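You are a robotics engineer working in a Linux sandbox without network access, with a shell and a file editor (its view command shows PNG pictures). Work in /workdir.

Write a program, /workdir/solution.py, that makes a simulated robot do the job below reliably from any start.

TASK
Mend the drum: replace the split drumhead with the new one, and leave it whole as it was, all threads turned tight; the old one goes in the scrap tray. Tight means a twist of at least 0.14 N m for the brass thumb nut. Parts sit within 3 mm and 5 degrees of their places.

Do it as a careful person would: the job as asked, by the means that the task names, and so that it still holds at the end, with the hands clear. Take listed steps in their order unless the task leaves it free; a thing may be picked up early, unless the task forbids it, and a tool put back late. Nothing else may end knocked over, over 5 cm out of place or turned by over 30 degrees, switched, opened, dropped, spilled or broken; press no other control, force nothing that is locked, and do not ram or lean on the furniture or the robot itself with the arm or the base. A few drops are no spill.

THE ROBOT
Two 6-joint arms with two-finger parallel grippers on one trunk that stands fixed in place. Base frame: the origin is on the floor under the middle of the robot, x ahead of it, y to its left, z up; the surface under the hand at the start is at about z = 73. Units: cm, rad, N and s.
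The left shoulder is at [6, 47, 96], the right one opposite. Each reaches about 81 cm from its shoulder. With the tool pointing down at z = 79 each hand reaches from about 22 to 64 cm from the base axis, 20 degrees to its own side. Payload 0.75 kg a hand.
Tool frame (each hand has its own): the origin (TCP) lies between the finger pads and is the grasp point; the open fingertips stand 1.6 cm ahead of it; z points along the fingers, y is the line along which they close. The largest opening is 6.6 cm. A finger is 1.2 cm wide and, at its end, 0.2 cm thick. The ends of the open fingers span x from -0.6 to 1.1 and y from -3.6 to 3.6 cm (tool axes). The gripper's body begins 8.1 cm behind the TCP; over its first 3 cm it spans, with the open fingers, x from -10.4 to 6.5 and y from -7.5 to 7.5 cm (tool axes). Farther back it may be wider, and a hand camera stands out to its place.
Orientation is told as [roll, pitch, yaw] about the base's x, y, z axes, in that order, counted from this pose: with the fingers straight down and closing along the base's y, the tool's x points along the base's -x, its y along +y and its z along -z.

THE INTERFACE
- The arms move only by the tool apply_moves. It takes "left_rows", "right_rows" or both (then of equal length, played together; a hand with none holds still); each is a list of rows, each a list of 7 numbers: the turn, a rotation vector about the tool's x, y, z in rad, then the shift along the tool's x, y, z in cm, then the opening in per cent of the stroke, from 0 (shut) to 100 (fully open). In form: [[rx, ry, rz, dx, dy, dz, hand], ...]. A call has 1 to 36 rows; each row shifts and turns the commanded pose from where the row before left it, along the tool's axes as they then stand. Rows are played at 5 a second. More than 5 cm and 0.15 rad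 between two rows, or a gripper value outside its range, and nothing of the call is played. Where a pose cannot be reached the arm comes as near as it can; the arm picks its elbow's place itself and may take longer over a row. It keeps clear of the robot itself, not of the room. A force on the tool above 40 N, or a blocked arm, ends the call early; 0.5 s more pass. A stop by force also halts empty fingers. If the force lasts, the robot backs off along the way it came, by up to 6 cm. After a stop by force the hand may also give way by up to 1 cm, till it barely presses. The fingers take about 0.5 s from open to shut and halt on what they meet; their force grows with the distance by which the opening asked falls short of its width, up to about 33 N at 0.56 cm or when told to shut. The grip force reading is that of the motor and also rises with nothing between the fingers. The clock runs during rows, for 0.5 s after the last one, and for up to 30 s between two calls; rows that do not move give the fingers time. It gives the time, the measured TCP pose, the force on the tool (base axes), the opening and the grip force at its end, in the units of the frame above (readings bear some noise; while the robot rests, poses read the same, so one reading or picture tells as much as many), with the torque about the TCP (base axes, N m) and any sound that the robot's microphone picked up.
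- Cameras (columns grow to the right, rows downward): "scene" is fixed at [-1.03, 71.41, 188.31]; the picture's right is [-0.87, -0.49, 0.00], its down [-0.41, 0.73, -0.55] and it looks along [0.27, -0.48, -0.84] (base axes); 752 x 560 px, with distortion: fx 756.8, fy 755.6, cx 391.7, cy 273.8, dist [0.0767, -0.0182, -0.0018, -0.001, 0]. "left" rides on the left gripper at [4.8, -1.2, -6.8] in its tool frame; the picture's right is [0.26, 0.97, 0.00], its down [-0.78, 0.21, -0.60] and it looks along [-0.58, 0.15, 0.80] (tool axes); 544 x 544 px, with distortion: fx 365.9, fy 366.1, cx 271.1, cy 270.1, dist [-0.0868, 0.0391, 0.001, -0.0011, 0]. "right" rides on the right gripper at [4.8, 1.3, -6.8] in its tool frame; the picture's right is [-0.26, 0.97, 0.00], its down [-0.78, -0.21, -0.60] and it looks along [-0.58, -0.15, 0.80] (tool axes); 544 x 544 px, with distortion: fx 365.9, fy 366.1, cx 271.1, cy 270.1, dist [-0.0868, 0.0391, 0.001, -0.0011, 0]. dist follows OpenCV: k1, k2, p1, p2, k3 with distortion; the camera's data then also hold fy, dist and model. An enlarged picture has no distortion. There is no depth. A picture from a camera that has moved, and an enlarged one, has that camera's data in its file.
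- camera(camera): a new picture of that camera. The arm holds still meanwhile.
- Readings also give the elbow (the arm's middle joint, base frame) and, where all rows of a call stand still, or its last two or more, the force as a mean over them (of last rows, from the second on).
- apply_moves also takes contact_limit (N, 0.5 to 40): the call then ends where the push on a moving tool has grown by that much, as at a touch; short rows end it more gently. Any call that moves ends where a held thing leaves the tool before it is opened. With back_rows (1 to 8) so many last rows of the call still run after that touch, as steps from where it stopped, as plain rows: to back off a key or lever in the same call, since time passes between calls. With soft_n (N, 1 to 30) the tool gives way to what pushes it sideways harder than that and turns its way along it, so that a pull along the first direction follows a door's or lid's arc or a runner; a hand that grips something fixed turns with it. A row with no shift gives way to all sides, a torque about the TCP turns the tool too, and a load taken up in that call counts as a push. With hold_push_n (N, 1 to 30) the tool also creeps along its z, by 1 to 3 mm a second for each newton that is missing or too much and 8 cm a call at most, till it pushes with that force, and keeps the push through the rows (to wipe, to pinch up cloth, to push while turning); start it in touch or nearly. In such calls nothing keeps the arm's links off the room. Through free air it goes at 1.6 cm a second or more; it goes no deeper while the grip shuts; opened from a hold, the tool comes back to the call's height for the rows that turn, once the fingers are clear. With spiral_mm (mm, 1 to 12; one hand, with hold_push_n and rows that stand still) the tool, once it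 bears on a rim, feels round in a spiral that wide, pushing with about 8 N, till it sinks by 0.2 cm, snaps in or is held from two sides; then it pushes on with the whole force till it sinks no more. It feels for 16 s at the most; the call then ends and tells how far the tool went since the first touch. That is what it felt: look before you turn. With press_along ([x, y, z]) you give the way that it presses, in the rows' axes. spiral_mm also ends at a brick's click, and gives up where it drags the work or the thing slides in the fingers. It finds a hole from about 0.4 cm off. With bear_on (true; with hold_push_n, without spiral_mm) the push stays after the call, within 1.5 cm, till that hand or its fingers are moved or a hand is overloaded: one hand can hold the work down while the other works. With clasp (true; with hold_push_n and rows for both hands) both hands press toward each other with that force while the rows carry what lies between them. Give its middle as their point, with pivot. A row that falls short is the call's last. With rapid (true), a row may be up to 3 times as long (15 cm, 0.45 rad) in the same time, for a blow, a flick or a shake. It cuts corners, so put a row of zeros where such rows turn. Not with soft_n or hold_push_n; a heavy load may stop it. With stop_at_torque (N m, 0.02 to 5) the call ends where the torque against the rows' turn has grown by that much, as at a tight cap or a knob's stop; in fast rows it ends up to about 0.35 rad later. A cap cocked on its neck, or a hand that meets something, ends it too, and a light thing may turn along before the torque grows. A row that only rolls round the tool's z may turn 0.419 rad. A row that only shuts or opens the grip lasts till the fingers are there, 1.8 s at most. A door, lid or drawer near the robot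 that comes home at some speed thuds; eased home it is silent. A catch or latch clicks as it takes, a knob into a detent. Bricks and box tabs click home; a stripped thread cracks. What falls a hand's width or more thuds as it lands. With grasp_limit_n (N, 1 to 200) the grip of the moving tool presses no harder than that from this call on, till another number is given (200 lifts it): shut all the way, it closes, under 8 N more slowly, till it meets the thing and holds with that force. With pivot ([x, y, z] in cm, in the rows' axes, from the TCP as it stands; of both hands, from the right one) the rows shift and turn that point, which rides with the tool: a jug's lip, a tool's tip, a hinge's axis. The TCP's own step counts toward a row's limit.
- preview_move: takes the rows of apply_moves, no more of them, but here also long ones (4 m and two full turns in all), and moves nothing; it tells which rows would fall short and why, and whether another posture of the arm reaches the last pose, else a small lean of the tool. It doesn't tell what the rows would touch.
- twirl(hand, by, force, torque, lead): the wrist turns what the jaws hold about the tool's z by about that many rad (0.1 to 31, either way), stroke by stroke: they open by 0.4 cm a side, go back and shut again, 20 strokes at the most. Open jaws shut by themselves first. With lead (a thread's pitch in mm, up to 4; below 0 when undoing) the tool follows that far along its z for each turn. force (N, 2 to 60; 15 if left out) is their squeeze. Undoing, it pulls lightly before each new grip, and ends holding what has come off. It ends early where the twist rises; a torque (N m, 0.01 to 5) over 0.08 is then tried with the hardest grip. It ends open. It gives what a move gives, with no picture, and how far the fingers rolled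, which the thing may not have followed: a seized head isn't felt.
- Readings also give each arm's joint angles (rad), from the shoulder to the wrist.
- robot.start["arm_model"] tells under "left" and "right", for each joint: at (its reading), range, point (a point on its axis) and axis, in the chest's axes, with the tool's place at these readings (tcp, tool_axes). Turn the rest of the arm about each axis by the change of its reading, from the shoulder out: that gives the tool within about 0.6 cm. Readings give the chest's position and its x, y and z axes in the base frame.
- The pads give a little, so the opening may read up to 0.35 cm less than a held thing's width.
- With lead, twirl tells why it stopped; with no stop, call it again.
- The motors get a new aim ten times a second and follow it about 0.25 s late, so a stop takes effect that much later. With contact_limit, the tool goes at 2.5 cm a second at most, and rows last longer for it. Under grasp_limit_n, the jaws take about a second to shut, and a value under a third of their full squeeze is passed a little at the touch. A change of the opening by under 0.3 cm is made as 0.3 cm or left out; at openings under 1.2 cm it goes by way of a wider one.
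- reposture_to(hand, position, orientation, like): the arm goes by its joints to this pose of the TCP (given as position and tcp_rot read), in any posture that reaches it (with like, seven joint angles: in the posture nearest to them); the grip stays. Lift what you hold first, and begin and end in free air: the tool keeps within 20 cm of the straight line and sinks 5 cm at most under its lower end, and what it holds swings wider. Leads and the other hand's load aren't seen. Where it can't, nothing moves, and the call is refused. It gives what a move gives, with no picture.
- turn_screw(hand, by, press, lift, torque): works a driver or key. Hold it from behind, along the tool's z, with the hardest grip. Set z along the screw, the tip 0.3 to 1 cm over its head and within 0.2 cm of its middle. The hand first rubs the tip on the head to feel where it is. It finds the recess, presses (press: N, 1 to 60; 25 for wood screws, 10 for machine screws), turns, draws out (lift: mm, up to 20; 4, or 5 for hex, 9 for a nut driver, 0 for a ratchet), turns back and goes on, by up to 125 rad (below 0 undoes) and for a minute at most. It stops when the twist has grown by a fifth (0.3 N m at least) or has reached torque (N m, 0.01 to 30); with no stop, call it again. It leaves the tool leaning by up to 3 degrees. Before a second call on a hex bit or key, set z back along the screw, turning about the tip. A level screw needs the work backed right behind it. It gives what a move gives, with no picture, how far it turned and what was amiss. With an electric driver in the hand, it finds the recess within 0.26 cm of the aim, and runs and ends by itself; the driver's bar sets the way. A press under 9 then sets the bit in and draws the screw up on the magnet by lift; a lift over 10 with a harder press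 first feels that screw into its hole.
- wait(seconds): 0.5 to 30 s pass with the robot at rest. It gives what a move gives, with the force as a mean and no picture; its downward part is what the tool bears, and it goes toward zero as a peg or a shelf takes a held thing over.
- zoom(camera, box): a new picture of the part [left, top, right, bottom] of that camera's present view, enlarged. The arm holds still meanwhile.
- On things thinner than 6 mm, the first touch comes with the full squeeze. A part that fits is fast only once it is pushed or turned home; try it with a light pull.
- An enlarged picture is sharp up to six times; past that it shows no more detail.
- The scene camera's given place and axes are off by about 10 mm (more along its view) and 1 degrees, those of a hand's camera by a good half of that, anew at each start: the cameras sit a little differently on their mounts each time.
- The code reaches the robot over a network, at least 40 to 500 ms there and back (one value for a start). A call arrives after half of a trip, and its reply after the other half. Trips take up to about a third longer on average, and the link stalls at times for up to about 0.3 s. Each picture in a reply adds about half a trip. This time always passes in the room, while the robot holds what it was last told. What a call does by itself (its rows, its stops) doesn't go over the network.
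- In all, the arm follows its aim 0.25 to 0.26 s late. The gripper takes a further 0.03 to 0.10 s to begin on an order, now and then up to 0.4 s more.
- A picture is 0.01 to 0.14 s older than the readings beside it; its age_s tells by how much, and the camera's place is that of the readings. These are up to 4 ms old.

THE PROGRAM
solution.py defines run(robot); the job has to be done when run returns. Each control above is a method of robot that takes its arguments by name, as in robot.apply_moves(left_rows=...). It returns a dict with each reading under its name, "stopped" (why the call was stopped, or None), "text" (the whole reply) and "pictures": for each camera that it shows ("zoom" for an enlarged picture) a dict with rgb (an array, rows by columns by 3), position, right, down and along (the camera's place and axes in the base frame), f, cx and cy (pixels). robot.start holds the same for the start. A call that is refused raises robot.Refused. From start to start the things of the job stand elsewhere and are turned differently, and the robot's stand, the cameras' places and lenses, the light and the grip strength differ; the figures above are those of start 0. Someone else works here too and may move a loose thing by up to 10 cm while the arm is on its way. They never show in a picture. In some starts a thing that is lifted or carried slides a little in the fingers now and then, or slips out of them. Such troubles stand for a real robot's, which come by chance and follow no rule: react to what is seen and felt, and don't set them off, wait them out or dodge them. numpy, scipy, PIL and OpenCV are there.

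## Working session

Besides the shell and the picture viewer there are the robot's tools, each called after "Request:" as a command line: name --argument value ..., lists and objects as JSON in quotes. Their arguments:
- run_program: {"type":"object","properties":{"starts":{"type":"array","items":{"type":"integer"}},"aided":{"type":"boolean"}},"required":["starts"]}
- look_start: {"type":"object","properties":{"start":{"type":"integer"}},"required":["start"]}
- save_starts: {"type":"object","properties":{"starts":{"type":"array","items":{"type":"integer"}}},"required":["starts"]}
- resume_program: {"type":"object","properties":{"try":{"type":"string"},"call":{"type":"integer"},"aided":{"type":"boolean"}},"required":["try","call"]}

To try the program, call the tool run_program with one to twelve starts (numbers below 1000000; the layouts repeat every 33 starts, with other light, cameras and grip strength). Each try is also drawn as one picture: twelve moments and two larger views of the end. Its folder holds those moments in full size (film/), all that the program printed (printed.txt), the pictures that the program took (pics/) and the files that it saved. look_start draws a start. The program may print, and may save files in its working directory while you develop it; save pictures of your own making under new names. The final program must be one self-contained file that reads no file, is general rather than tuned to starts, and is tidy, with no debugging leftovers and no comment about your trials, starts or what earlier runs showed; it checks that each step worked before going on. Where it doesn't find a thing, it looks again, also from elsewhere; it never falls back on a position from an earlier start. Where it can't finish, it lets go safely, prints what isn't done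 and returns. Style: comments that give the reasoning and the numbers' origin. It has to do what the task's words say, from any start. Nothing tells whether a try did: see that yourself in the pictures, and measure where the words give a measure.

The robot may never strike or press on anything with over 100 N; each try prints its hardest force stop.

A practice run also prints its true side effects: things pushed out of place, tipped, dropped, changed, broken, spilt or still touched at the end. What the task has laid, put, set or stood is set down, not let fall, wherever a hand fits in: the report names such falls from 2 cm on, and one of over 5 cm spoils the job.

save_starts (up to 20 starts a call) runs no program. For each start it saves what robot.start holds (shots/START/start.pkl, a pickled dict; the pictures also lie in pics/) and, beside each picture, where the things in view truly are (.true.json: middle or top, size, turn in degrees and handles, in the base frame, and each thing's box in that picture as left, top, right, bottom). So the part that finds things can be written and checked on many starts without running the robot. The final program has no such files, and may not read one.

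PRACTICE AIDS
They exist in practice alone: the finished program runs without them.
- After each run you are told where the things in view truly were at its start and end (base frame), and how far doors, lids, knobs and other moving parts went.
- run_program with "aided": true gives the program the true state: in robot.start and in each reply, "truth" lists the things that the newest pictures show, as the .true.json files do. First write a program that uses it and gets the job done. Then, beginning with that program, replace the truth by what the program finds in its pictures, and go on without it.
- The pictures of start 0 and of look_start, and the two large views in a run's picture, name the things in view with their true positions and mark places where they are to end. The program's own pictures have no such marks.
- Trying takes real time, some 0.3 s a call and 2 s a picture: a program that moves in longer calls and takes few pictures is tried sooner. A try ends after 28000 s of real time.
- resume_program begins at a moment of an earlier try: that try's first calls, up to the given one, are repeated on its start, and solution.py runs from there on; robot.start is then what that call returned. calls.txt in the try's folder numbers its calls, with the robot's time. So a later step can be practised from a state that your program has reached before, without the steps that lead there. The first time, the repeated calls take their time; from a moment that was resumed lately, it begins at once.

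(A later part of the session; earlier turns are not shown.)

```bash
cd /workdir; ls -R . | head -60 | grep -v '^\(shots\|runs\)' ; wc -l parts/*.py dev/*.py; cat parts/00_base.py parts/10_vision.py
```

```text
.:
dev
parts
pics
solution.py
start0

./dev:
arm1.py
col.py
dbg.py
dims.py
exp1.py
fing.py
fit1.pkl
fit1.py
fit2.pkl
kcal.py
kin.py
lib0.py
m0.png
m1.png
m2.png
mont.py
plot.py
summ.py
tips.py
top.py
v.png
vis1.py

./parts:
00_base.py
10_vision.py
15_models.py
20_arm.py
30_calib.py

./pics:

./runs:
002_start1
004_start0
005_start0
006_start0
006_start1
006_start3
007_start3

./runs/002_start1:
pics

./runs/002_start1/pics:
000_left.json
000_left.png
000_right.json
000_right.png
000_scene.json
  123 parts/00_base.py
  227 parts/10_vision.py
   94 parts/15_models.py
  185 parts/20_arm.py
   60 parts/30_calib.py
   64 dev/arm1.py
   15 dev/col.py
   36 dev/dbg.py
   26 dev/dims.py
   55 dev/exp1.py
   58 dev/fing.py
   31 dev/fit1.py
   26 dev/kcal.py
   24 dev/kin.py
   32 dev/lib0.py
   11 dev/mont.py
   11 dev/plot.py
   14 dev/summ.py
   18 dev/tips.py
   14 dev/top.py
  110 dev/vis1.py
 1234 total
import math

import cv2
import numpy as np
from scipy.optimize import least_squares
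from scipy.spatial.transform import Rotation

UP = np.array([0.0, 0.0, 1.0])
TOOL_DOWN = np.diag([-1.0, 1.0, -1.0])  # tool axes at roll = pitch = yaw = 0
STROKE = 6.6                            # largest opening, cm


def rot(v):
    """Rotation matrix of a rotation vector."""
    return cv2.Rodrigues(np.asarray(v, float))[0]


def rotvec(R):
    return Rotation.from_matrix(R).as_rotvec()


def pose(p=(0, 0, 0), R=None):
    T = np.eye(4)
    T[:3, 3] = p
    if R is not None:
        T[:3, :3] = R
    return T


def inv(T):
    return pose(-T[:3, :3].T @ T[:3, 3], T[:3, :3].T)


def apply(T, P):
    return np.asarray(P, float) @ T[:3, :3].T + T[:3, 3]


def twist(x):
    """Small pose change from six numbers: shift, then rotation vector."""
    return pose(x[:3], rot(x[3:6]))


def untwist(T):
    return np.r_[T[:3, 3], rotvec(T[:3, :3])]


def shifted(T, d):
    return pose(T[:3, 3] + d, T[:3, :3])


def blend(A, B, t):
    """The pose a fraction t of the straight way from A to B."""
    turn = rotvec(A[:3, :3].T @ B[:3, :3])
    return pose(A[:3, 3] + t * (B[:3, 3] - A[:3, 3]), A[:3, :3] @ rot(t * turn))


def flat(x, y, z, yaw=0.0):
    return pose([x, y, z], rot(UP * yaw))


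def downward(p, yaw):
    """Tool pose with the fingers straight down; the camera then looks toward yaw."""
    return pose(p, rot(UP * yaw) @ TOOL_DOWN)


def heading(a):
    return np.array([math.cos(a), math.sin(a), 0.0])


def bearing(v):
    return math.atan2(v[1], v[0])


def wrap(a, period=2 * math.pi):
    return (a + period / 2) % period - period / 2


def norm(v):
    return float(np.linalg.norm(v))


def unit(v):
    return v / (np.linalg.norm(v, axis=-1, keepdims=True) + 1e-12)


class Chain:
    """Kinematics of one arm from the robot's own arm model."""

    JOINTS = [0, 1, 3, 4, 5, 6]  # the model's third joint is a dummy

    def __init__(self, model, chest):
        j = self.JOINTS
        self.rest = np.array(model["at"])[j]
        self.points = np.array(model["point"])[j] + chest
        self.axes = unit(np.array(model["axis"])[j])
        self.limits = np.array(model["range"])[j]
        self.tool = pose(np.array(model["tcp"]) + chest,
                         Rotation.from_matrix(np.array(model["tool_axes"]).T).as_matrix())
        self.shoulder = self.points[1]

    def forward(self, q):
        """Tool pose and Jacobian (base axes) at joint angles q."""
        R, t = np.eye(3), np.zeros(3)
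        axes, points = np.empty((6, 3)), np.empty((6, 3))
        for i in range(6):
            axes[i], points[i] = R @ self.axes[i], R @ self.points[i] + t
            R = R @ rot(self.axes[i] * (q[i] - self.rest[i]))
            t = points[i] - R @ self.points[i]
        T = pose(t, R) @ self.tool
        return T, np.vstack([np.cross(axes, T[:3, 3] - points).T, axes.T])

    def inverse(self, T, q):
        """Joint angles near q for the tool pose T, or None."""
        q = np.array(q, float)
        for _ in range(40):
            now, J = self.forward(q)
            e = np.r_[T[:3, 3] - now[:3, 3], 20 * rotvec(T[:3, :3] @ now[:3, :3].T)]
            if norm(e) < 2e-3:
                return q
            J[3:] *= 20
            d = np.linalg.solve(J.T @ J + 1e-2 * np.eye(6), J.T @ e)
            q += d * min(1.0, 0.4 / np.abs(d).max())
        return None


# ---------------------------------------------------------------- pictures

class Shot:
    """A picture with its camera pose and two feature planes: brightness and warmth.

    Warmth, (R - B) / (R + B), hardly depends on shading: brass is about 0.42, the table
    0.13, steel and the new head 0, the shell -0.3.
    """

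    def __init__(self, picture):
        self.rgb = picture["rgb"]
        self.height, self.width = self.rgb.shape[:2]
        self.focal = np.array([picture["f"], picture.get("fy", picture["f"])])
        self.centre = np.array([picture["cx"], picture["cy"]])
        self.lens = np.array(picture.get("dist", np.zeros(5)), float)
        axes = np.array([picture["right"], picture["down"], picture["along"]]).T
        self.T = pose(picture["position"], Rotation.from_matrix(axes).as_matrix())
        x = cv2.GaussianBlur(self.rgb.astype(np.float32), (0, 0), 0.8)
        self.light = np.sqrt(x.mean(2) / 64)
        self.warmth = (x[..., 0] - x[..., 2]) / (x[..., 0] + x[..., 2] + 30)
        self.planes = np.dstack([self.light, self.warmth])
        self.hidden = np.zeros((self.height, self.width), np.uint8)

    def project(self, X):
        """Pixels of points in the camera's frame."""
        n = np.clip(X[..., :2] / np.maximum(X[..., 2:], 0.5), -1.5, 1.5)
        x, y = n[..., 0], n[..., 1]
        k1, k2, p1, p2 = self.lens[:4]
        r = x * x + y * y
        g = 1 + r * (k1 + k2 * r)
        return np.stack([x * g + 2 * p1 * x * y + p2 * (r + 2 * x * x),
                         y * g + p1 * (r + 2 * y * y) + 2 * p2 * x * y], -1) * self.focal + self.centre

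    def pixels(self, P):
        return self.project(apply(inv(self.T), P))

    def on_plane(self, uv, z):
        """Where the rays of these pixels meet the level plane at height z."""
        K = np.array([[self.focal[0], 0, self.centre[0]], [0, self.focal[1], self.centre[1]], [0, 0, 1]])
        n = cv2.undistortPoints(np.asarray(uv, float).reshape(-1, 1, 2), K, self.lens)[:, 0]
        rays = np.c_[n, np.ones(len(n))] @ self.T[:3, :3].T
        return self.T[:3, 3] + rays * ((z - self.T[2, 3]) / np.minimum(rays[:, 2:], -1e-3))

    def shows(self, uv):
        i = np.round(uv).astype(int)
        u, v = i[..., 0], i[..., 1]
        inside = (u >= 2) & (v >= 2) & (u < self.width - 2) & (v < self.height - 2)
        return inside & (self.hidden[np.clip(v, 0, self.height - 1), np.clip(u, 0, self.width - 1)] == 0)

    def hide(self, P, margin=4):
        """Mark the convex hull of these points as covering the view."""
        X = apply(inv(self.T), P)
        X = X[X[:, 2] > 1.0]
        if len(X) > 2:
            hull = cv2.convexHull(np.round(self.project(X)).astype(np.int32))
            cv2.fillConvexPoly(self.hidden, hull, 1)
            cv2.polylines(self.hidden, [hull], True, 1, 2 * margin + 1)


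# What an edge has on its inner side; it decides which change across the edge counts.
ANY, BRASS, BLUE, DARK, LIGHT = range(5)


class Outline:
    """The edges of a thing as seen from `eye`, and the solids that may cover them."""

    def __init__(self, eye):
        self.eye = eye
        self.edges, self.tubes, self.boxes = [], [], []

    def add(self, P, along, outward, kind):
        self.edges.append([P, np.broadcast_to(along, P.shape), np.broadcast_to(outward, P.shape),
                           np.broadcast_to(kind, len(P))])

    def circle(self, c, r, z, n, kind=ANY, facing=0):
        """A level circle; facing = 1 keeps only the arc toward the eye, -1 the arc away."""
        a = (np.arange(n) + 0.5) * 2 * math.pi / n
        e = np.c_[np.cos(a), np.sin(a), 0 * a]
        P = e * r + [c[0], c[1], z]
        keep = ((self.eye - P) * e).sum(1) * facing >= 0
        self.add(P, np.cross(UP, e), e, np.where(keep, kind, -1))

    def flanks(self, c, r, z0, z1, n, kind=ANY):
        """The two silhouette lines of an upright cylinder."""
        v = self.eye[:2] - c[:2]
        half = math.acos(min(1.0, r / (norm(v) + 1e-9)))
        for a in (bearing(v) + half, bearing(v) - half):
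            foot = heading(a) * r + [c[0], c[1], 0]
            self.line(foot + UP * z0, foot + UP * z1, n, heading(a), kind if half > 0 else -1)

    def line(self, A, B, n, outward, kind=ANY):
        self.add(A + ((np.arange(n) + 0.5) / n)[:, None] * (B - A), unit(B - A), outward, kind)

    def in_sight(self, P):
        """Which points no solid covers; solids are shrunk a little so that their own edges pass."""
        e = 0.03
        d = unit(self.eye - P)
        d = np.where(np.abs(d) < 1e-6, 1e-6, d)
        clear = np.ones(len(P), bool)
        for c, inner, outer, z0, z1 in self.tubes:
            ta, tb = (z0 + e - P[:, 2]) / d[:, 2], (z1 - e - P[:, 2]) / d[:, 2]
            t0, t1 = np.maximum(np.minimum(ta, tb), 0), np.maximum(ta, tb)
            o, v = P[:, :2] - c[:2], d[:, :2]
            nearest = np.clip(-(o * v).sum(1) / (v * v).sum(1), t0, t1)
            r0, r1, rn = (np.linalg.norm(o + t[:, None] * v, axis=1) for t in (t0, t1, nearest))
            clear &= ~((t1 > t0) & (rn < outer - e) & (np.maximum(r0, r1) > inner + e))
        for yaw, low, high in self.boxes:
            R = rot(UP * yaw)
            o, v = P @ R, d @ R
            v = np.where(np.abs(v) < 1e-6, 1e-6, v)
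            ta, tb = (np.array(low) + e - o) / v, (np.array(high) - e - o) / v
            clear &= np.maximum(np.minimum(ta, tb).max(1), 0) >= np.maximum(ta, tb).min(1)
        return clear


def edge_samples(shot, outline_of, T, cover=None):
    """The visible edge points of a thing at pose T: pixels, normals in the picture, kinds, and
    how far each moves along its normal for a twist of the thing about its own origin."""
    C = inv(shot.T) @ T
    outline = outline_of(inv(C)[:3, 3])
    P, along, outward, kind = (np.concatenate(x) for x in zip(*outline.edges))
    X = apply(C, P)
    keep = (kind >= 0) & (X[:, 2] > 2) & shot.shows(shot.project(X))
    keep[keep] = outline.in_sight(P[keep])
    if cover is not None:
        cover_of, at = cover
        keep[keep] = cover_of(apply(inv(at), shot.T[:3, 3])).in_sight(apply(inv(at) @ T, P[keep]))
    P, X, along, outward, kind = P[keep], X[keep], along[keep], outward[keep], kind[keep]
    uv = shot.project(X)
    G = np.stack([(shot.project(X + 0.01 * C[:3, i]) - uv) / 0.01 for i in range(3)], -1)
    normal = unit(np.einsum("nij,nj->ni", G, along)[:, ::-1] * [1, -1])
    a = np.einsum("ni,nij->nj", normal, G)
    sign = np.where((a * outward).sum(1) < 0, -1.0, 1.0)[:, None]
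    return uv, normal * sign, kind, np.c_[a, np.cross(P, a)] * sign


def edge_strength(shot, uv, normal, kind, reach):
    """Edge strength (0 to 1) at each pixel step within `reach` along each normal."""
    steps = np.arange(-reach - 1, reach + 2)
    grid = (uv[:, None] + steps[None, :, None] * normal[:, None]).astype(np.float32)
    aside = (normal[:, None, ::-1] * [1, -1]).astype(np.float32)
    v = sum(cv2.remap(shot.planes, grid + j * aside, None, cv2.INTER_LINEAR,
                      borderMode=cv2.BORDER_REPLICATE) for j in (-1, 0, 1)) / 3
    slope = (v[:, 2:] - v[:, :-2]) / 2
    light, warmth, k = slope[..., 0], slope[..., 1], kind[:, None]
    s = np.select([k == ANY, k == BRASS, k == BLUE, k == DARK, k == LIGHT],
                  [np.hypot(light, 1.5 * warmth), -warmth, warmth, light, -light])
    s = np.maximum(s, 0) * shot.shows(grid[:, 1:-1])
    return s / (s + 0.03)  # 0.03 a pixel is a clear edge; glints count for little more


class Fit:
    """A fitted pose, the share of its edges that were found, and its information matrix."""

    def __init__(self, T, share=0.0, count=0, information=None):
        self.T, self.share, self.count, self.information = T, share, count, information


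def fit_edges(shots, outline_of, T, spread, reaches=(12, 6, 4), prior=None, cover=None):
    """Move the pose T until the thing's outline lies on the edges in the shots.

    `spread` is the prior's standard deviation for each part of the twist. Each point is drawn
    softly toward all edges near it, over a shrinking range, so a wrong neighbour seldom wins.
    """
    prior = T if prior is None else prior
    stiffness = np.diag(1 / np.array(spread, float) ** 2)
    for reach in reaches:
        parts = []
        for shot in shots:
            uv, normal, kind, J = edge_samples(shot, outline_of, T, cover)
            if len(uv):
                parts.append((edge_strength(shot, uv, normal, kind, reach + 2), kind, J))
        if sum(len(p[1]) for p in parts) < 8:
            return Fit(T)
        s, kind, J = (np.concatenate(x) for x in zip(*parts))
        left, mid, right = s[:, :-2], s[:, 1:-1], s[:, 2:]
        peak = (mid >= left) & (mid > right) & (mid > 0.21)
        place = np.arange(-reach - 1, reach + 2) + peak * 0.5 * (left - right) / np.minimum(
            left - 2 * mid + right, -1e-9)
        trust = np.where(kind == ANY, 1.0, 2.0)
        strength = peak * mid * trust[:, None]
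        x0, x = untwist(inv(prior) @ T), np.zeros(6)
        for sigma in np.geomspace(reach / 2, max(reach / 8, 0.8), 8):
            gap = place - (J @ x)[:, None]
            w = strength * np.exp(-0.5 * (gap / sigma) ** 2)
            total = w.sum(1)
            pull = (w * gap).sum(1) / (total + 1e-9)
            # Neighbouring points err alike, so each counts as if it were three sigma uncertain.
            weight = trust * total / (total + 0.15) / (3 * sigma) ** 2
            H = (J.T * weight) @ J
            x += np.linalg.solve(H + stiffness, J.T @ (weight * pull) - stiffness @ (x0 + x))
        T = T @ twist(x)
    return Fit(T, float((total > 0.15).mean()), len(total), H)


def search_edges(shots, outline_of, T, twists, blur=2.0, cover=None):
    """Of many small twists of T, the one that puts most of the outline on edges."""
    score = np.zeros(len(twists))
    for shot in shots:
        uv, normal, kind, J = edge_samples(shot, outline_of, T, cover)
        if not len(uv):
            continue
        moves = np.round(twists @ J.T).astype(np.int32)
        reach = int(min(np.abs(moves).max() + 1, 120))
        s = edge_strength(shot, uv, normal, kind, reach).astype(np.float32)
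        s = cv2.GaussianBlur(s * s, (0, 0), sigmaX=blur, sigmaY=0.01)
        s = (s - s.mean(1, keepdims=True)) * np.where(kind == ANY, 1, 2)[:, None]
        score += s[np.arange(len(uv)), np.clip(moves + reach, 0, 2 * reach)].sum(1)
    return T @ twist(twists[score.argmax()])


def lattice(*ranges):
    """All twists on a grid; each range is (half width, step), or None for a part held at zero."""
    axes = [np.zeros(1) if r is None else np.arange(-r[0], r[0] + r[1] / 2, r[1]) for r in ranges]
    axes += [np.zeros(1)] * (6 - len(axes))
    return np.stack(np.meshgrid(*axes), -1).reshape(-1, 6)


def brass_spots(shot):
    """Middle pixel and area of each brass-coloured patch."""
    table = np.percentile(shot.warmth[shot.light > 1.0], 75) if (shot.light > 1.0).any() else 0.13
    mask = (shot.warmth > np.clip(table, 0.08, 0.2) + 0.16) & (shot.light > 0.6) & (shot.hidden == 0)
    mask = cv2.morphologyEx(mask.astype(np.uint8), cv2.MORPH_OPEN, np.ones((3, 3), np.uint8))
    _, _, stats, middles = cv2.connectedComponentsWithStats(mask)
    return middles[1:], stats[1:, cv2.CC_STAT_AREA]
```

```bash
cd /workdir; cat parts/15_models.py parts/20_arm.py parts/30_calib.py
```

```text
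# ---------------------------------------------------------------- the parts' shapes
# Sizes in cm, measured on close pictures; heights count from the table under the shell.

TABLE = 73.0
ORIGIN = np.zeros(3)
STUD_CIRCLE, STUD_R, STUD_TOP = 10.4, 0.27, 6.3
SHELL_R, SHELL_TOP = 7.57, 5.5
RING_R, RING_FOOT, RING_TOP, SKIN = 8.37, 4.3, 5.0, 5.7   # a head, seated on the shell
HOOP_IN, HOOP_OUT, HOOP_TOP = 7.9, 8.37, 6.86
EAR_END, EAR_HALF, EAR_TOP = 11.46, 1.06, 5.33
NUT_R, NECK_R, BORE_R, NECK_H, NUT_H = 1.04, 0.6, 0.29, 1.35, 2.38
TIP = 1.6                                                 # fingertips ahead of the TCP


def stud(k):
    return heading(k * math.pi / 3) * STUD_CIRCLE


def finger_edges(width, side, back):
    """Far inner and near outer edge of a finger, `back` cm behind its tip (tool frame)."""
    return (np.array([-0.117 - 0.357 * back, side * (width / 2 + 0.097 * back), TIP - back]),
            np.array([0.859 + 0.202 * back, side * (width / 2 + 0.18 + 0.426 * back), TIP - back]))


def open_fingers(eye):
    o = Outline(eye)
    for side in (1, -1):
        outward = np.array([0.0, side, 0.0])
        o.line(finger_edges(STROKE, side, 0.1)[0], finger_edges(STROKE, side, 4.5)[0], 24, -outward, DARK)
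        o.line(finger_edges(STROKE, side, 0.15)[1], finger_edges(STROKE, side, 2.2)[1], 20, outward, DARK)
        y = side * (STROKE / 2 + 0.014)
        o.line(np.array([0.0, y, TIP]), np.array([0.7, y, TIP]), 8, -outward, DARK)
    return o


def finger_hulls(width):
    """Convex pieces that together cover both fingers (tool frame)."""
    for side in (1, -1):
        blade = []
        for back in (0, 1, 2, 3, 4, 5, 6):
            far, near = finger_edges(width, side, back)
            blade += [far, near, [near[0], side * width / 2, near[2]], [far[0], near[1], far[2]]]
        yield np.array(blade)
        yield np.array([[x, side * (width / 2 + y), z] for x in (-2.0, 1.45)
                        for y in (1.2, 3, 5, 8) for z in (-0.6, -2.5, -4.5)])


def add_nut(o, c, z):
    """A thumb nut standing on its neck at height z."""
    o.tubes += [(c, -1, NUT_R, z + NECK_H, z + NUT_H), (c, -1, NECK_R, z, z + NECK_H)]
    o.circle(c, BORE_R, z + NUT_H, 12, DARK)
    o.circle(c, NUT_R, z + NUT_H, 24, BRASS, facing=-1)
    o.circle(c, NUT_R, z + NECK_H, 24, BRASS, facing=1)
    o.flanks(c, NUT_R, z + NECK_H, z + NUT_H, 4, BRASS)
    o.flanks(c, NECK_R, z, z + NECK_H, 4, BRASS)


def add_hoop(o):
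    o.tubes.append((ORIGIN, HOOP_IN, HOOP_OUT, RING_TOP, HOOP_TOP))
    o.circle(ORIGIN, HOOP_IN, HOOP_TOP, 90)
    o.circle(ORIGIN, HOOP_OUT, HOOP_TOP, 90, facing=-1)
    for k in range(6):
        yaw = k * math.pi / 3
        e, t, z = heading(yaw), heading(yaw + math.pi / 2), UP * EAR_TOP
        o.boxes.append((yaw, [HOOP_IN, -EAR_HALF, RING_TOP], [EAR_END, EAR_HALF, EAR_TOP]))
        for s in (t, -t):
            o.line(e * 8.5 + s * EAR_HALF + z, e * EAR_END + s * EAR_HALF + z, 7, s)
        o.line(e * EAR_END - t * EAR_HALF + z, e * EAR_END + t * EAR_HALF + z, 5, e)


def add_shell(o):
    o.tubes.append((ORIGIN, -1, SHELL_R, 0, SHELL_TOP))
    o.circle(ORIGIN, SHELL_R, 0, 60, BLUE, facing=1)
    o.flanks(ORIGIN, SHELL_R, 0, RING_FOOT, 5, BLUE)
    for k in range(6):
        o.boxes.append((k * math.pi / 3, [7.5, -0.6, 1.4], [11.1, 0.6, 2.6]))
        o.flanks(stud(k), STUD_R, 2.6, RING_TOP, 5)


def drum_outline(nuts=range(6), hoop=True, head=True):
    def outline(eye):
        o = Outline(eye)
        add_shell(o)
        if head:
            o.tubes.append((ORIGIN, -1, RING_R, RING_FOOT, RING_TOP))
            o.circle(ORIGIN, RING_R, RING_FOOT, 60, facing=1)
        if hoop:
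            add_hoop(o)
        for k in nuts:
            add_nut(o, stud(k), EAR_TOP)
        return o
    return outline


# ---------------------------------------------------------------- the arms

class Trouble(Exception):
    """A step that did not work and could not be put right."""


class Arm:
    """One arm, moved in true coordinates.

    Friction gives each joint a dead band: it moves only once its command leads it by BAND, and
    gravity shifts that band by SAG. Every move therefore adds the lead that its direction needs,
    and `lead` remembers where the command was left. Both tables come from stepping the joints.
    """

    BAND = np.array([0.0015, 0.012, 0.007, 0.003, 0.0035, 0.0025])
    SAG = np.array([0.0, 0.014, -0.007, 0.0, 0.006, 0.0])
    SLIP = np.array([0.0012, 0.002, 0.002, 0.003, 0.003, 0.004])  # least step a joint makes
    ELBOW_LEAST = 0.5                                             # the arm is straight at 0.2

    def __init__(self, robot, side, start):
        self.robot, self.side = robot, side
        self.sign = 1 if side == "left" else -1
        self.chain = Chain(start["arm_model"][side], np.array(start["chest position"]))
        self.offset, self.lead, self.opening = np.zeros(6), np.zeros(6), 100.0
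        self.read(start)
        self.stated_mount = inv(self.chain.forward(self.q)[0]) @ Shot(start["pictures"][side]).T
        self.mount = self.stated_mount

    def read(self, reply):
        key = self.side + "_"
        turn = Rotation.from_euler("xyz", reply[key + "tcp_rot"]).as_matrix()
        self.q = np.array(reply[key + "joint angles"])[Chain.JOINTS]
        self.refine(pose(reply[key + "position"], turn @ TOOL_DOWN))
        self.width, self.force = reply[key + "width"], np.array(reply[key + "force"])
        self.reply = reply

    def refine(self, stated):
        """The stated pose is told more finely than the joint angles, so take them from it."""
        q = self.chain.inverse(stated, self.q)
        if q is not None and np.abs(q - self.q).max() < 0.1:
            self.q = q

    @property
    def T(self):
        return self.chain.forward(self.q + self.offset)[0]

    def call(self, control, **arguments):
        self.read(getattr(self.robot, control)(**arguments))
        return self.reply

    def picture(self, box=None):
        if box is None:
            shot = Shot(self.robot.camera(camera=self.side)["pictures"][self.side])
        else:
            shot = Shot(self.robot.zoom(camera=self.side, box=box)["pictures"]["zoom"])
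        self.refine(shot.T @ inv(self.stated_mount))
        shot.q, shot.T = self.q, self.T @ self.mount
        return shot

    def look(self, box=None):
        """A picture in which the fingers are marked as covering the view."""
        shot = self.picture(box)
        for hull in finger_hulls(self.width):
            shot.hide(apply(self.T, hull))
        return shot

    def solve(self, T, q=None):
        """Joint readings for the true pose T, or None where that is too near a limit."""
        q = self.chain.inverse(T, (self.q if q is None else q) + self.offset)
        if q is None:
            return None
        q = q - self.offset
        low, high = self.chain.limits.T
        usable = (q > low + 0.05).all() and (q < high - 0.05).all()
        return q if usable and q[2] > self.ELBOW_LEAST and q[4] > 0.15 else None

    def posture(self, T):
        """Joint readings for T in the usual posture: elbow up, wrist bent down."""
        toward = bearing(T[:3, 3] - 20 * T[:3, 2] - self.chain.shoulder) * self.chain.axes[0, 2]
        for roll in (0.0, 2.0, -2.0):
            q = self.solve(T, np.array([toward, 0.4, 1.3, 0.0, 1.3, roll]))
            if q is not None:
                return q
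        return None

    def line(self, poses, step, turn):
        """Joint way points for straight lines through the poses, or None."""
        way, q, A = [], self.q, self.T
        for B in poses:
            x = untwist(inv(A) @ B)
            n = int(max(norm(x[:3]) / step, norm(x[3:]) / turn)) + 1
            for i in range(1, n + 1):
                q = self.solve(blend(A, B, i / n), q)
                if q is None:
                    return None
                way.append(q)
            A = B
        return way

    def rows(self, way):
        """Rows that take the joints through the way points; also the lead they end with."""
        lead, last, rows = self.lead.copy(), self.q.copy(), []
        A = self.chain.forward(self.q + lead - self.SAG)[0]
        for q in way:
            moving = np.abs(q - last) > self.SLIP / 2
            lead[moving] = (np.sign(q - last) * self.BAND)[moving]
            last[moving] = q[moving]
            B = self.chain.forward(q + lead - self.SAG)[0]
            x = untwist(inv(A) @ B)
            n = int(max(norm(x[:3]) / 4.9, norm(x[3:]) / 0.148)) + 1  # a row's limits
            for i in range(n):
                y = untwist(inv(blend(A, B, i / n)) @ blend(A, B, (i + 1) / n))
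                rows.append([*map(float, y[3:]), *map(float, y[:3]), self.opening])
            A = B
        return rows, lead

    def follow(self, way, **options):
        """Play the way points; returns why that was stopped, or None."""
        rows, self.lead = self.rows(way)
        for i in range(0, len(rows), 36):
            reply = self.call("apply_moves", **{self.side + "_rows": rows[i:i + 36]}, **options)
            if reply["stopped"]:
                return reply["stopped"]
        return None

    def move(self, *poses, step=3.5, turn=0.12, width=None, **options):
        """Go in straight lines through the poses, `step` cm a row (five rows a second)."""
        way = self.line(poses, step, turn)
        if way is None:
            raise Trouble(f"the {self.side} hand cannot reach {poses[-1][:3, 3].round(1)}")
        if width is not None:
            self.opening = 100 * width / STROKE
        return self.follow(way, **options)

    def swing(self, q, width=None, pace=1.0):
        """Go to joint readings q in a straight line of the joints."""
        start = self.q
        travel = norm(self.chain.forward(q)[0][:3, 3] - self.chain.forward(start)[0][:3, 3])
        n = int(max(travel / 3.5, np.abs(q - start).max() / 0.12) / pace) + 1
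        if width is not None:
            self.opening = 100 * width / STROKE
        return self.follow([start + (q - start) * i / n for i in range(1, n + 1)])

    def settle(self, T, sideways=0.07, upright=0.15, angle=0.015, tries=5, point=ORIGIN):
        """Trim until `point` (tool frame) is where T puts it. Joints move in small jumps, so each
        trim moves only those joints whose jump helps more than its scatter harms."""
        weight = 1 / np.array([sideways, sideways, upright, angle, angle, angle])
        for attempt in range(tries + 1):
            now, J = self.chain.forward(self.q + self.offset)
            e = np.r_[apply(T, point) - apply(now, point), rotvec(T[:3, :3] @ now[:3, :3].T)] * weight
            if norm(e[:2]) < 1 and abs(e[2]) < 1 and norm(e[3:]) < 1.5:
                return True
            if attempt == tries:
                return False
            J[:3] += np.cross(J[3:].T, now[:3, :3] @ point).T
            J *= weight[:, None]
            options = []
            for bits in range(1, 64):
                used = np.array([bits >> i & 1 for i in range(6)], bool)
                d = np.zeros(6)
                d[used] = np.linalg.lstsq(J[:, used], e, rcond=None)[0]
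                d = np.sign(d) * np.maximum(np.abs(d), self.SLIP)
                scatter = J * self.SLIP * np.where(d * self.lead < 0, 1.0, 0.5)
                options.append((norm(J @ d - e) ** 2 + (scatter[:, used] ** 2).sum(), bits, d))
            self.follow([self.q + min(options)[2]])

    def hand(self, width, force=None):
        self.opening = 100 * width / STROKE
        limit = {} if force is None else {"grasp_limit_n": force}
        self.call("apply_moves", **{self.side + "_rows": [[0.0] * 6 + [self.opening]]}, **limit)
        return self.width

    def viewing(self, target, distance, yaw, tilt=0.0, roll=0.0):
        """The tool pose that shows the target between the open fingertips."""
        R = rot(UP * yaw) @ rot([0, -tilt, 0]) @ rot([roll, 0, 0]) @ TOOL_DOWN
        eye = self.mount[:3, 3]
        return pose(target - R @ (eye + distance * unit(np.array([0.5, 0, TIP]) - eye)), R)

    def toward(self, p):
        return bearing(np.asarray(p)[:2] - self.chain.shoulder[:2])

    def distance(self, p):
        return norm(np.asarray(p)[:2] - self.chain.shoulder[:2])


# ---------------------------------------------------------------- calibration

def root(information):
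    values, vectors = np.linalg.eigh(information)
    return (vectors * np.sqrt(np.maximum(values, 0))).T


class Calibration:
    """Joint offsets and camera mounts of both arms, from pictures of the fingers and of the
    whole drum, which stands level on the table while they are taken."""

    # Joint offsets, then mount shift and turn: the errors that the robot's description gives.
    SPREAD = np.array([0.01, 0.01, 0.01, 0.03, 0.03, 0.05, 0.5, 0.5, 0.5, 0.006, 0.006, 0.006])

    def __init__(self, arms, drum):
        self.arms, self.fingers, self.views = arms, [], []
        self.x = np.r_[np.zeros(24), drum[:2, 3], bearing(drum[:3, 0])]

    def unpack(self, x, arm):
        own = x[12 * self.arms.index(arm):][:12]
        return own[:6], twist(own[6:]) @ arm.stated_mount

    @staticmethod
    def drum(x):
        return flat(x[24], x[25], TABLE, x[26])

    def residuals(self, x):
        out = [x[:24] / np.tile(self.SPREAD, 2)]
        for arm, seen, weight in self.fingers:
            out.append(weight @ untwist(inv(self.unpack(x, arm)[1] @ seen)))
        for arm, q, seen, weight in self.views:
            offset, mount = self.unpack(x, arm)
            out.append(weight @ untwist(inv(arm.chain.forward(q + offset)[0] @ mount @ seen) @ self.drum(x)))
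        return np.concatenate(out)

    def solve(self):
        """Update the arms; returns the drum's pose."""
        self.x = least_squares(self.residuals, self.x, loss="soft_l1", f_scale=2.0, x_scale="jac").x
        for arm in self.arms:
            arm.offset, arm.mount = self.unpack(self.x, arm)
        return self.drum(self.x)

    def add_fingers(self, arm, shot):
        """`shot` shows the arm's own open fingers, unmasked."""
        T = arm.T
        if not any(entry[0] is arm for entry in self.fingers):
            for _ in range(2):
                T = search_edges([shot], open_fingers, T, lattice(*[(1.5, 0.1)] * 3), blur=3)
        fit = fit_edges([shot], open_fingers, T, [1, 1, 1, 0.01, 0.01, 0.01])
        if fit.share > 0.7:
            self.fingers.append((arm, inv(shot.T) @ fit.T, root(fit.information)))
        return fit.share > 0.7

    def add_drum(self, arm, shot, fit):
        # The arm's own model is good to about 0.4 mm and 2 mrad, however sharp the picture.
        slack = np.diag([0.04, 0.04, 0.04, 0.002, 0.002, 0.002]) ** 2
        covariance = np.linalg.inv(fit.information + np.eye(6)) + slack
        self.views.append((arm, shot.q, inv(shot.T) @ fit.T, root(np.linalg.inv(covariance))))
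```

```bash
cd /workdir; cat dev/dbg.py dev/exp1.py dev/mont.py dev/plot.py dev/top.py
```

```text
import pickle, sys, time, os
np.set_printoptions(precision=3, suppress=True, linewidth=190)
class Rec:
    """Development wrapper: counts calls, keeps a log."""
    def __init__(s, robot, n=0):
        s._r, s.n, s.start, s.Refused = robot, n, robot.start, robot.Refused
        s.t = 0; s.truth = robot.start.get('truth')
    def __getattr__(s, name):
        f = getattr(s._r, name)
        def g(**k):
            r = f(**k); s.n += 1; s.t = r.get('time_s', s.t); s.truth = r.get('truth', s.truth)
            extra = [l for l in r['text'].split('\n') if not l.startswith(('time_s', 'left_', 'right_', 'chest', 'taken')) and 'joints allow' not in l and 'times; it' not in l]
            if r['stopped'] or extra: LOG('   call', s.n, name, '|', r['stopped'], '|', ' / '.join(extra))
            return r
        return g
    def __getstate__(s): return {}
    def __setstate__(s, d): pass
def LOG(*a):
    with open('log.txt', 'a') as f: print(*a, file=f)
NP = [0]
def keep(shot, name, *draw):
    NP[0] += 1
    k = 1
    im = shot.rgb[:, :, ::-1].copy()
    for outline, T in draw:
        for u in edge_samples(shot, outline, T)[0]:
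            im[int(round(u[1])), int(round(u[0]))] = (0, 255, 0)
    cv2.imwrite(f'k{NP[0]:03d}_{name}.png', im)
    d = {a: b for a, b in shot.__dict__.items() if a not in ('light', 'warmth', 'planes')}
    pickle.dump((d, [T for _, T in draw]), open(f'k{NP[0]:03d}_{name}.pkl', 'wb'))
def things(robot, name):
    return [t for t in (robot.truth or []) if name in t['name']]
def brief(robot, *names):
    return ' ; '.join(f"{t['name'][-9:]} {t['centre']} y{t['yaw']} t{t['tilt']}" for n in names for t in things(robot, n) if 'centre' in t)
def locate_by_nuts(shot, T):
    mids, area = brass_spots(shot)
    tops = apply(T, [stud(k) + UP * 7 for k in range(6)])
    if not len(mids): return T
    P = shot.on_plane(mids, TABLE + 7); size = area * (np.linalg.norm(P - shot.T[:3, 3], axis=1) / shot.focal[0]) ** 2
    P = P[(size > 1.5) & (size < 12)]; best = (0, T)
    for p in P:
        for t in tops:
            if norm(p - t) < 6:
                sc = np.exp(-(np.linalg.norm((tops + p - t)[:, None] - P, axis=2).min(1) / 1.2) ** 2).sum()
                if sc > best[0]: best = (sc, shifted(T, p - t))
    return best[1]
def calibrate(robot):
    st = robot.start
    L, R = Arm(robot, 'left', st), Arm(robot, 'right', st)
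    d = things(robot, 'shell')[0]; drum = flat(*d['centre'][:2], TABLE, math.radians(d['yaw'] + 90))
    cal = Calibration([L, R], drum)
    for a in (L, R): a.swing(a.posture(downward([24, a.sign * 42, 105], 0)))
    for a in (L, R):
        C = drum[:3, 3] + UP * 6; b = a.toward(C)
        for i, (dist, yaw, tilt, roll) in enumerate([(32, 0, .1, 0), (27, -.8, 0, 0), (27, .8, 0, 0), (24, 0, .5, 0), (26, 0, .1, .3), (26, 0, .1, -.3)]):
            for more in (0, .15, .3, .45):
                T = a.viewing(C, dist, b + yaw, 0, roll); Tl = pose(C, rot(heading(b + np.pi / 2) * -(tilt + more))) @ pose(-C) @ T
                q = a.posture(Tl)
                if q is not None: break
            if q is None: LOG('no view', i); continue
            a.swing(q); shot = a.picture()
            if i < 3:
                ok = cal.add_fingers(a, shot); cal.solve(); shot.T = a.T @ a.mount
            for hull in finger_hulls(a.width): shot.hide(apply(a.T, hull))
            f = fit_edges([shot], drum_outline(), locate_by_nuts(shot, drum), [2, 2, 2, .06, .06, .1], (24, 12, 6, 4))
            keep(shot, 'cal', (drum_outline(), f.T))
            LOG(a.side, i, ok, round(f.share, 2), f.count, untwist(inv(drum) @ f.T))
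            if f.share > .7: cal.add_drum(a, shot, f); drum = cal.solve()
        a.swing(a.posture(downward([24, a.sign * 42, 105], 0)))
    LOG(cal.x, (cal.residuals(cal.x) ** 2).sum(), brief(robot, 'shell'))
    return L, R, drum
def run(robot):
    robot = Rec(robot)
    L, R, drum = calibrate(robot)
    pickle.dump((L, R, drum, robot.n), open('cal.pkl', 'wb'))
    k = min(range(6), key=lambda k: R.distance(apply(drum, stud(k))))
    yaw = R.toward(apply(drum, stud(k)))
    R.move(downward(apply(drum, stud(k) + UP * 16), yaw), downward(apply(drum, stud(k) + UP * 11), yaw))
    shot = R.look(); f = fit_edges([shot], drum_outline(), drum, [.5, .5, .2, .005, .005, .03]); LOG('near', f.share, untwist(inv(drum) @ f.T)); drum = f.T
    G = downward(apply(drum, stud(k) + UP * (7.0 + TIP)), yaw)
    R.move(G, step=.8, width=3.5); LOG(R.settle(G), untwist(inv(G) @ R.T))
    L.swing(L.posture(L.viewing(G[:3, 3] - UP * 2, 26, L.toward(G[:3, 3]), .65)))
    LOG('pre twirl', robot.n, robot.t)
    shot = R.look(); keep(shot, 'pre', (drum_outline(), drum))
    for i in range(4):
        r = R.call('twirl', hand='right', by=-12.0, lead=-1.0)
        LOG('twirl', robot.t, R.width, R.q, untwist(inv(G) @ R.T))
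        keep(R.look(), 'tw'); keep(L.look([180, 110, 360, 290]), 'twl'); LOG(brief(robot, 'shell', 'nut'))
        if R.width < 2.3: break
import sys
from PIL import Image, ImageDraw
# usage: mont.py out cols size files...
out,cols,size=sys.argv[1],int(sys.argv[2]),int(sys.argv[3]); fs=sys.argv[4:]
rows=(len(fs)+cols-1)//cols
W=Image.new('RGB',(cols*size,rows*size))
for i,f in enumerate(fs):
    im=Image.open(f).convert('RGB'); k=size/max(im.size); im=im.resize((int(im.size[0]*k),int(im.size[1]*k)),Image.LANCZOS)
    ImageDraw.Draw(im).text((3,3),f.split('/')[-1],fill=(255,0,0))
    W.paste(im,((i%cols)*size,(i//cols)*size))
W.save(out)
import numpy as np, cv2
def plot(panels,out,w=1200,h=170):
    ims=[]
    for name,series in panels:
        im=np.full((h,w,3),255,np.uint8); lo=min(np.min(s) for s in series); hi=max(np.max(s) for s in series)+1e-9
        for s,c in zip(series,[(0,0,0),(0,0,255),(255,0,0),(0,150,0)]):
            pts=np.c_[np.linspace(5,w-5,len(s)),h-8-(np.array(s)-lo)/(hi-lo)*(h-16)].astype(np.int32)
            cv2.polylines(im,[pts],False,c,1,cv2.LINE_AA)
            for p in pts: cv2.circle(im,tuple(p),2,c,-1)
        cv2.putText(im,f'{name} {lo:.4f}..{hi:.4f}',(5,14),0,.5,(0,100,0),1); im[-1]=128; ims.append(im)
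    cv2.imwrite(out,np.vstack(ims))
exec(open('parts/00_base.py').read()); exec(open('dev/vis1.py').read())
import pickle,json
tiles=[];k=2.0
xs=np.arange(95,10,-1/k); ys=np.arange(75,-90,-1/k)
P=np.stack([*np.meshgrid(xs,ys,indexing='ij'),np.full((len(xs),len(ys)),73.)],-1)
for s in range(33):
    d=pickle.load(open(f'shots/{s}/start.pkl','rb')); sh=Shot(d['pictures']['scene'])
    uv=sh.project(apply(inv(sh.T),P)).astype(np.float32); im=cv2.remap(sh.rgb[:,:,::-1],uv,None,cv2.INTER_LINEAR)
    px=lambda x,y:(int((75-y)*k),int((95-x)*k))
    for y in(47,-47): cv2.circle(im,px(6,y),int(58*k),(0,0,255),1)
    cv2.line(im,px(30,75),px(30,-90),(255,0,0),1)
    cv2.putText(im,str(s),(3,14),0,.5,(0,255,255),1); tiles.append(im)
tiles+=[tiles[0]*0]*2
cv2.imwrite('dev/v.png',np.vstack([np.hstack(tiles[i:i+5]) for i in range(0,35,5)]))
```

```bash
cd /workdir; sed -i "/pickle.dump((L, R, drum, robot.n)/d" dev/exp1.py; cat parts/*.py dev/dbg.py dev/exp1.py > solution.py; cat runs/007_start3/log.txt | head -40
```

```text
left 0 True 0.92 511 [ 0.223  0.637 -0.283  0.026 -0.004 -0.034]
left 1 True 0.92 436 [ 0.105  0.325 -0.004  0.005 -0.004  0.002]
left 2 True 0.93 468 [-0.129 -0.053  0.006 -0.002 -0.001 -0.   ]
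left 3 True 0.9 448 [ 0.028  0.056 -0.032  0.001 -0.001  0.001]
left 4 True 0.93 506 [-0.003  0.029  0.037 -0.     0.001  0.   ]
left 5 True 0.92 465 [-0.048 -0.006  0.001  0.001  0.     0.   ]
right 0 True 0.94 495 [-0.702  0.803 -0.074  0.007  0.008  0.041]
right 1 True 0.92 508 [-0.145  0.08  -0.041  0.005  0.003  0.   ]
right 2 True 0.94 427 [-0.029 -0.015  0.022 -0.006  0.003  0.001]
right 3 True 0.89 438 [-0.016 -0.058  0.107  0.    -0.001  0.001]
right 4 True 0.93 455 [-0.05  -0.035  0.016 -0.004  0.003 -0.   ]
right 5 True 0.92 505 [-0.018  0.015  0.001  0.     0.     0.001]
[ 0.002  0.    -0.003  0.015 -0.015  0.029  0.451  0.184 -0.802 -0.    -0.002 -0.003 -0.002 -0.001  0.    -0.013  0.004  0.04  -0.668 -0.401  0.795  0.003 -0.008  0.005 44.218 -7.777 69.178] 33.90697529080715 rum shell [44.1, -7.5, 76.2] y-86.0 t0
```

Request:
look_start --start 3

```text
time_s: 0.0
left_position: [34.35, 7.78, 100.86]
left_tcp_rot: [0.016, 0.01, -0.004]
left_force: [0.1, 0.0, 0.1]
left_moment: [-0.02, 0.0, -0.02]
left_width: 6.6
left_gripper_force: 0.1
left_joint angles: [0.944, 0.466, 0.0, 1.08, 0.002, 1.614, 0.941]
left_elbow: [16.99, 31.8, 120.11]
right_position: [31.33, -16.23, 103.6]
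right_tcp_rot: [-0.012, 0.01, 0.004]
right_force: [-0.4, -0.1, 0.2]
right_moment: [-0.02, 0.0, -0.01]
right_width: 6.6
right_gripper_force: 0.0
right_joint angles: [0.881, 0.145, 0.0, 1.468, 0.0, 1.546, 0.878]
right_elbow: [12.49, -39.09, 124.8]
chest position: [0.0, -0.01, 95.99]
chest axes: [[1.0, 0.0, 0.0], [0.0, 1.0, 0.0], [0.0, 0.0, 1.0]]
pictures: runs/008_start3/pics/000_scene.png, runs/008_start3/pics/000_right.png, runs/008_start3/pics/000_left.png
```

View /workdir/runs/008_start3/pics/000_scene.png

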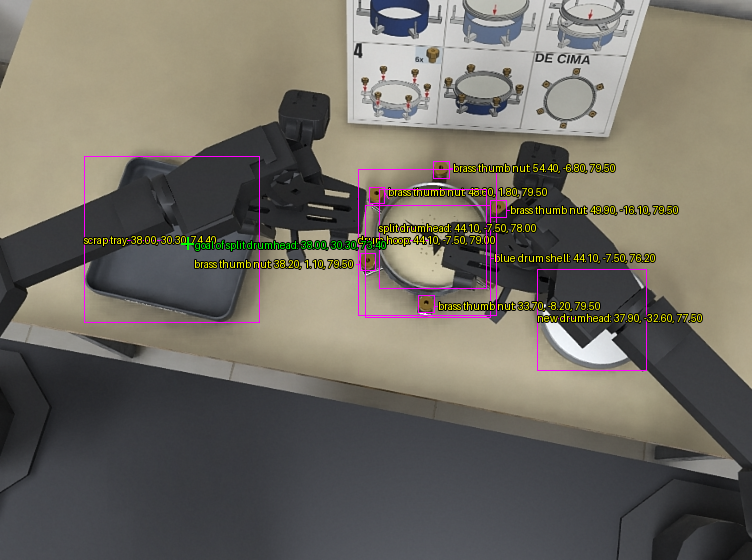

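Request:
run_program --starts '[3]' --aided true

```text
start 3: the program ran to its end; ended at 143 s after 38 calls; force stops 0; side effects: none; picture: runs/009_start3/film.png
truly, at the start (base frame, cm): blue drum shell middle [44.1, -7.5, 76.2], turned -86.0 degrees; drum hoop middle [44.1, -7.5, 79.0], turned -86.0 degrees; new drumhead middle [37.9, -32.6, 77.5], turned -115.0 degrees; brass thumb nut middle [49.9, -16.1, 79.5], turned -86.0 degrees; brass thumb nut middle [54.4, -6.8, 79.5], turned -86.0 degrees; brass thumb nut middle [48.6, 1.8, 79.5], turned -86.0 degrees; brass thumb nut middle [38.2, 1.1, 79.5], turned -86.0 degrees; brass thumb nut middle [33.7, -8.2, 79.5], turned -86.0 degrees; brass thumb nut middle [39.5, -16.9, 79.5], turned -86.0 degrees; split drumhead middle [44.1, -7.5, 78.0], turned -86.0 degrees; drum scrap top [38.0, 30.3, 73.4], turned -92.0 degrees; scrap tray middle [38.0, 30.3, 74.4], turned -92.0 degrees
truly, at the end (base frame, cm): blue drum shell middle [45.5, -5.3, 76.2], turned -81.0 degrees; drum hoop middle [45.6, -5.3, 79.0], turned -80.0 degrees; new drumhead middle [37.9, -32.6, 77.5], turned -115.0 degrees; brass thumb nut middle [52.1, -13.3, 79.5], turned -81.0 degrees; brass thumb nut middle [55.8, -3.6, 79.5], turned -81.0 degrees; brass thumb nut middle [49.2, 4.4, 79.5], turned -81.0 degrees; brass thumb nut middle [39.0, 2.7, 79.5], turned -81.0 degrees; brass thumb nut middle [35.3, -7.0, 79.5], turned -81.0 degrees; brass thumb nut middle [41.9, -15.0, 79.6], turned 48.0 degrees; split drumhead middle [45.6, -5.3, 78.0], turned -80.0 degrees; drum scrap top [38.0, 30.3, 73.4], turned -92.0 degrees; round wooden rest middle [37.9, -32.6, 75.5], turned -115.0 degrees; drum leaflet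 middle [74.8, -10.2, 86.3], turned -83.0 degrees; scrap tray middle [38.0, 30.3, 74.4], turned -92.0 degrees
```

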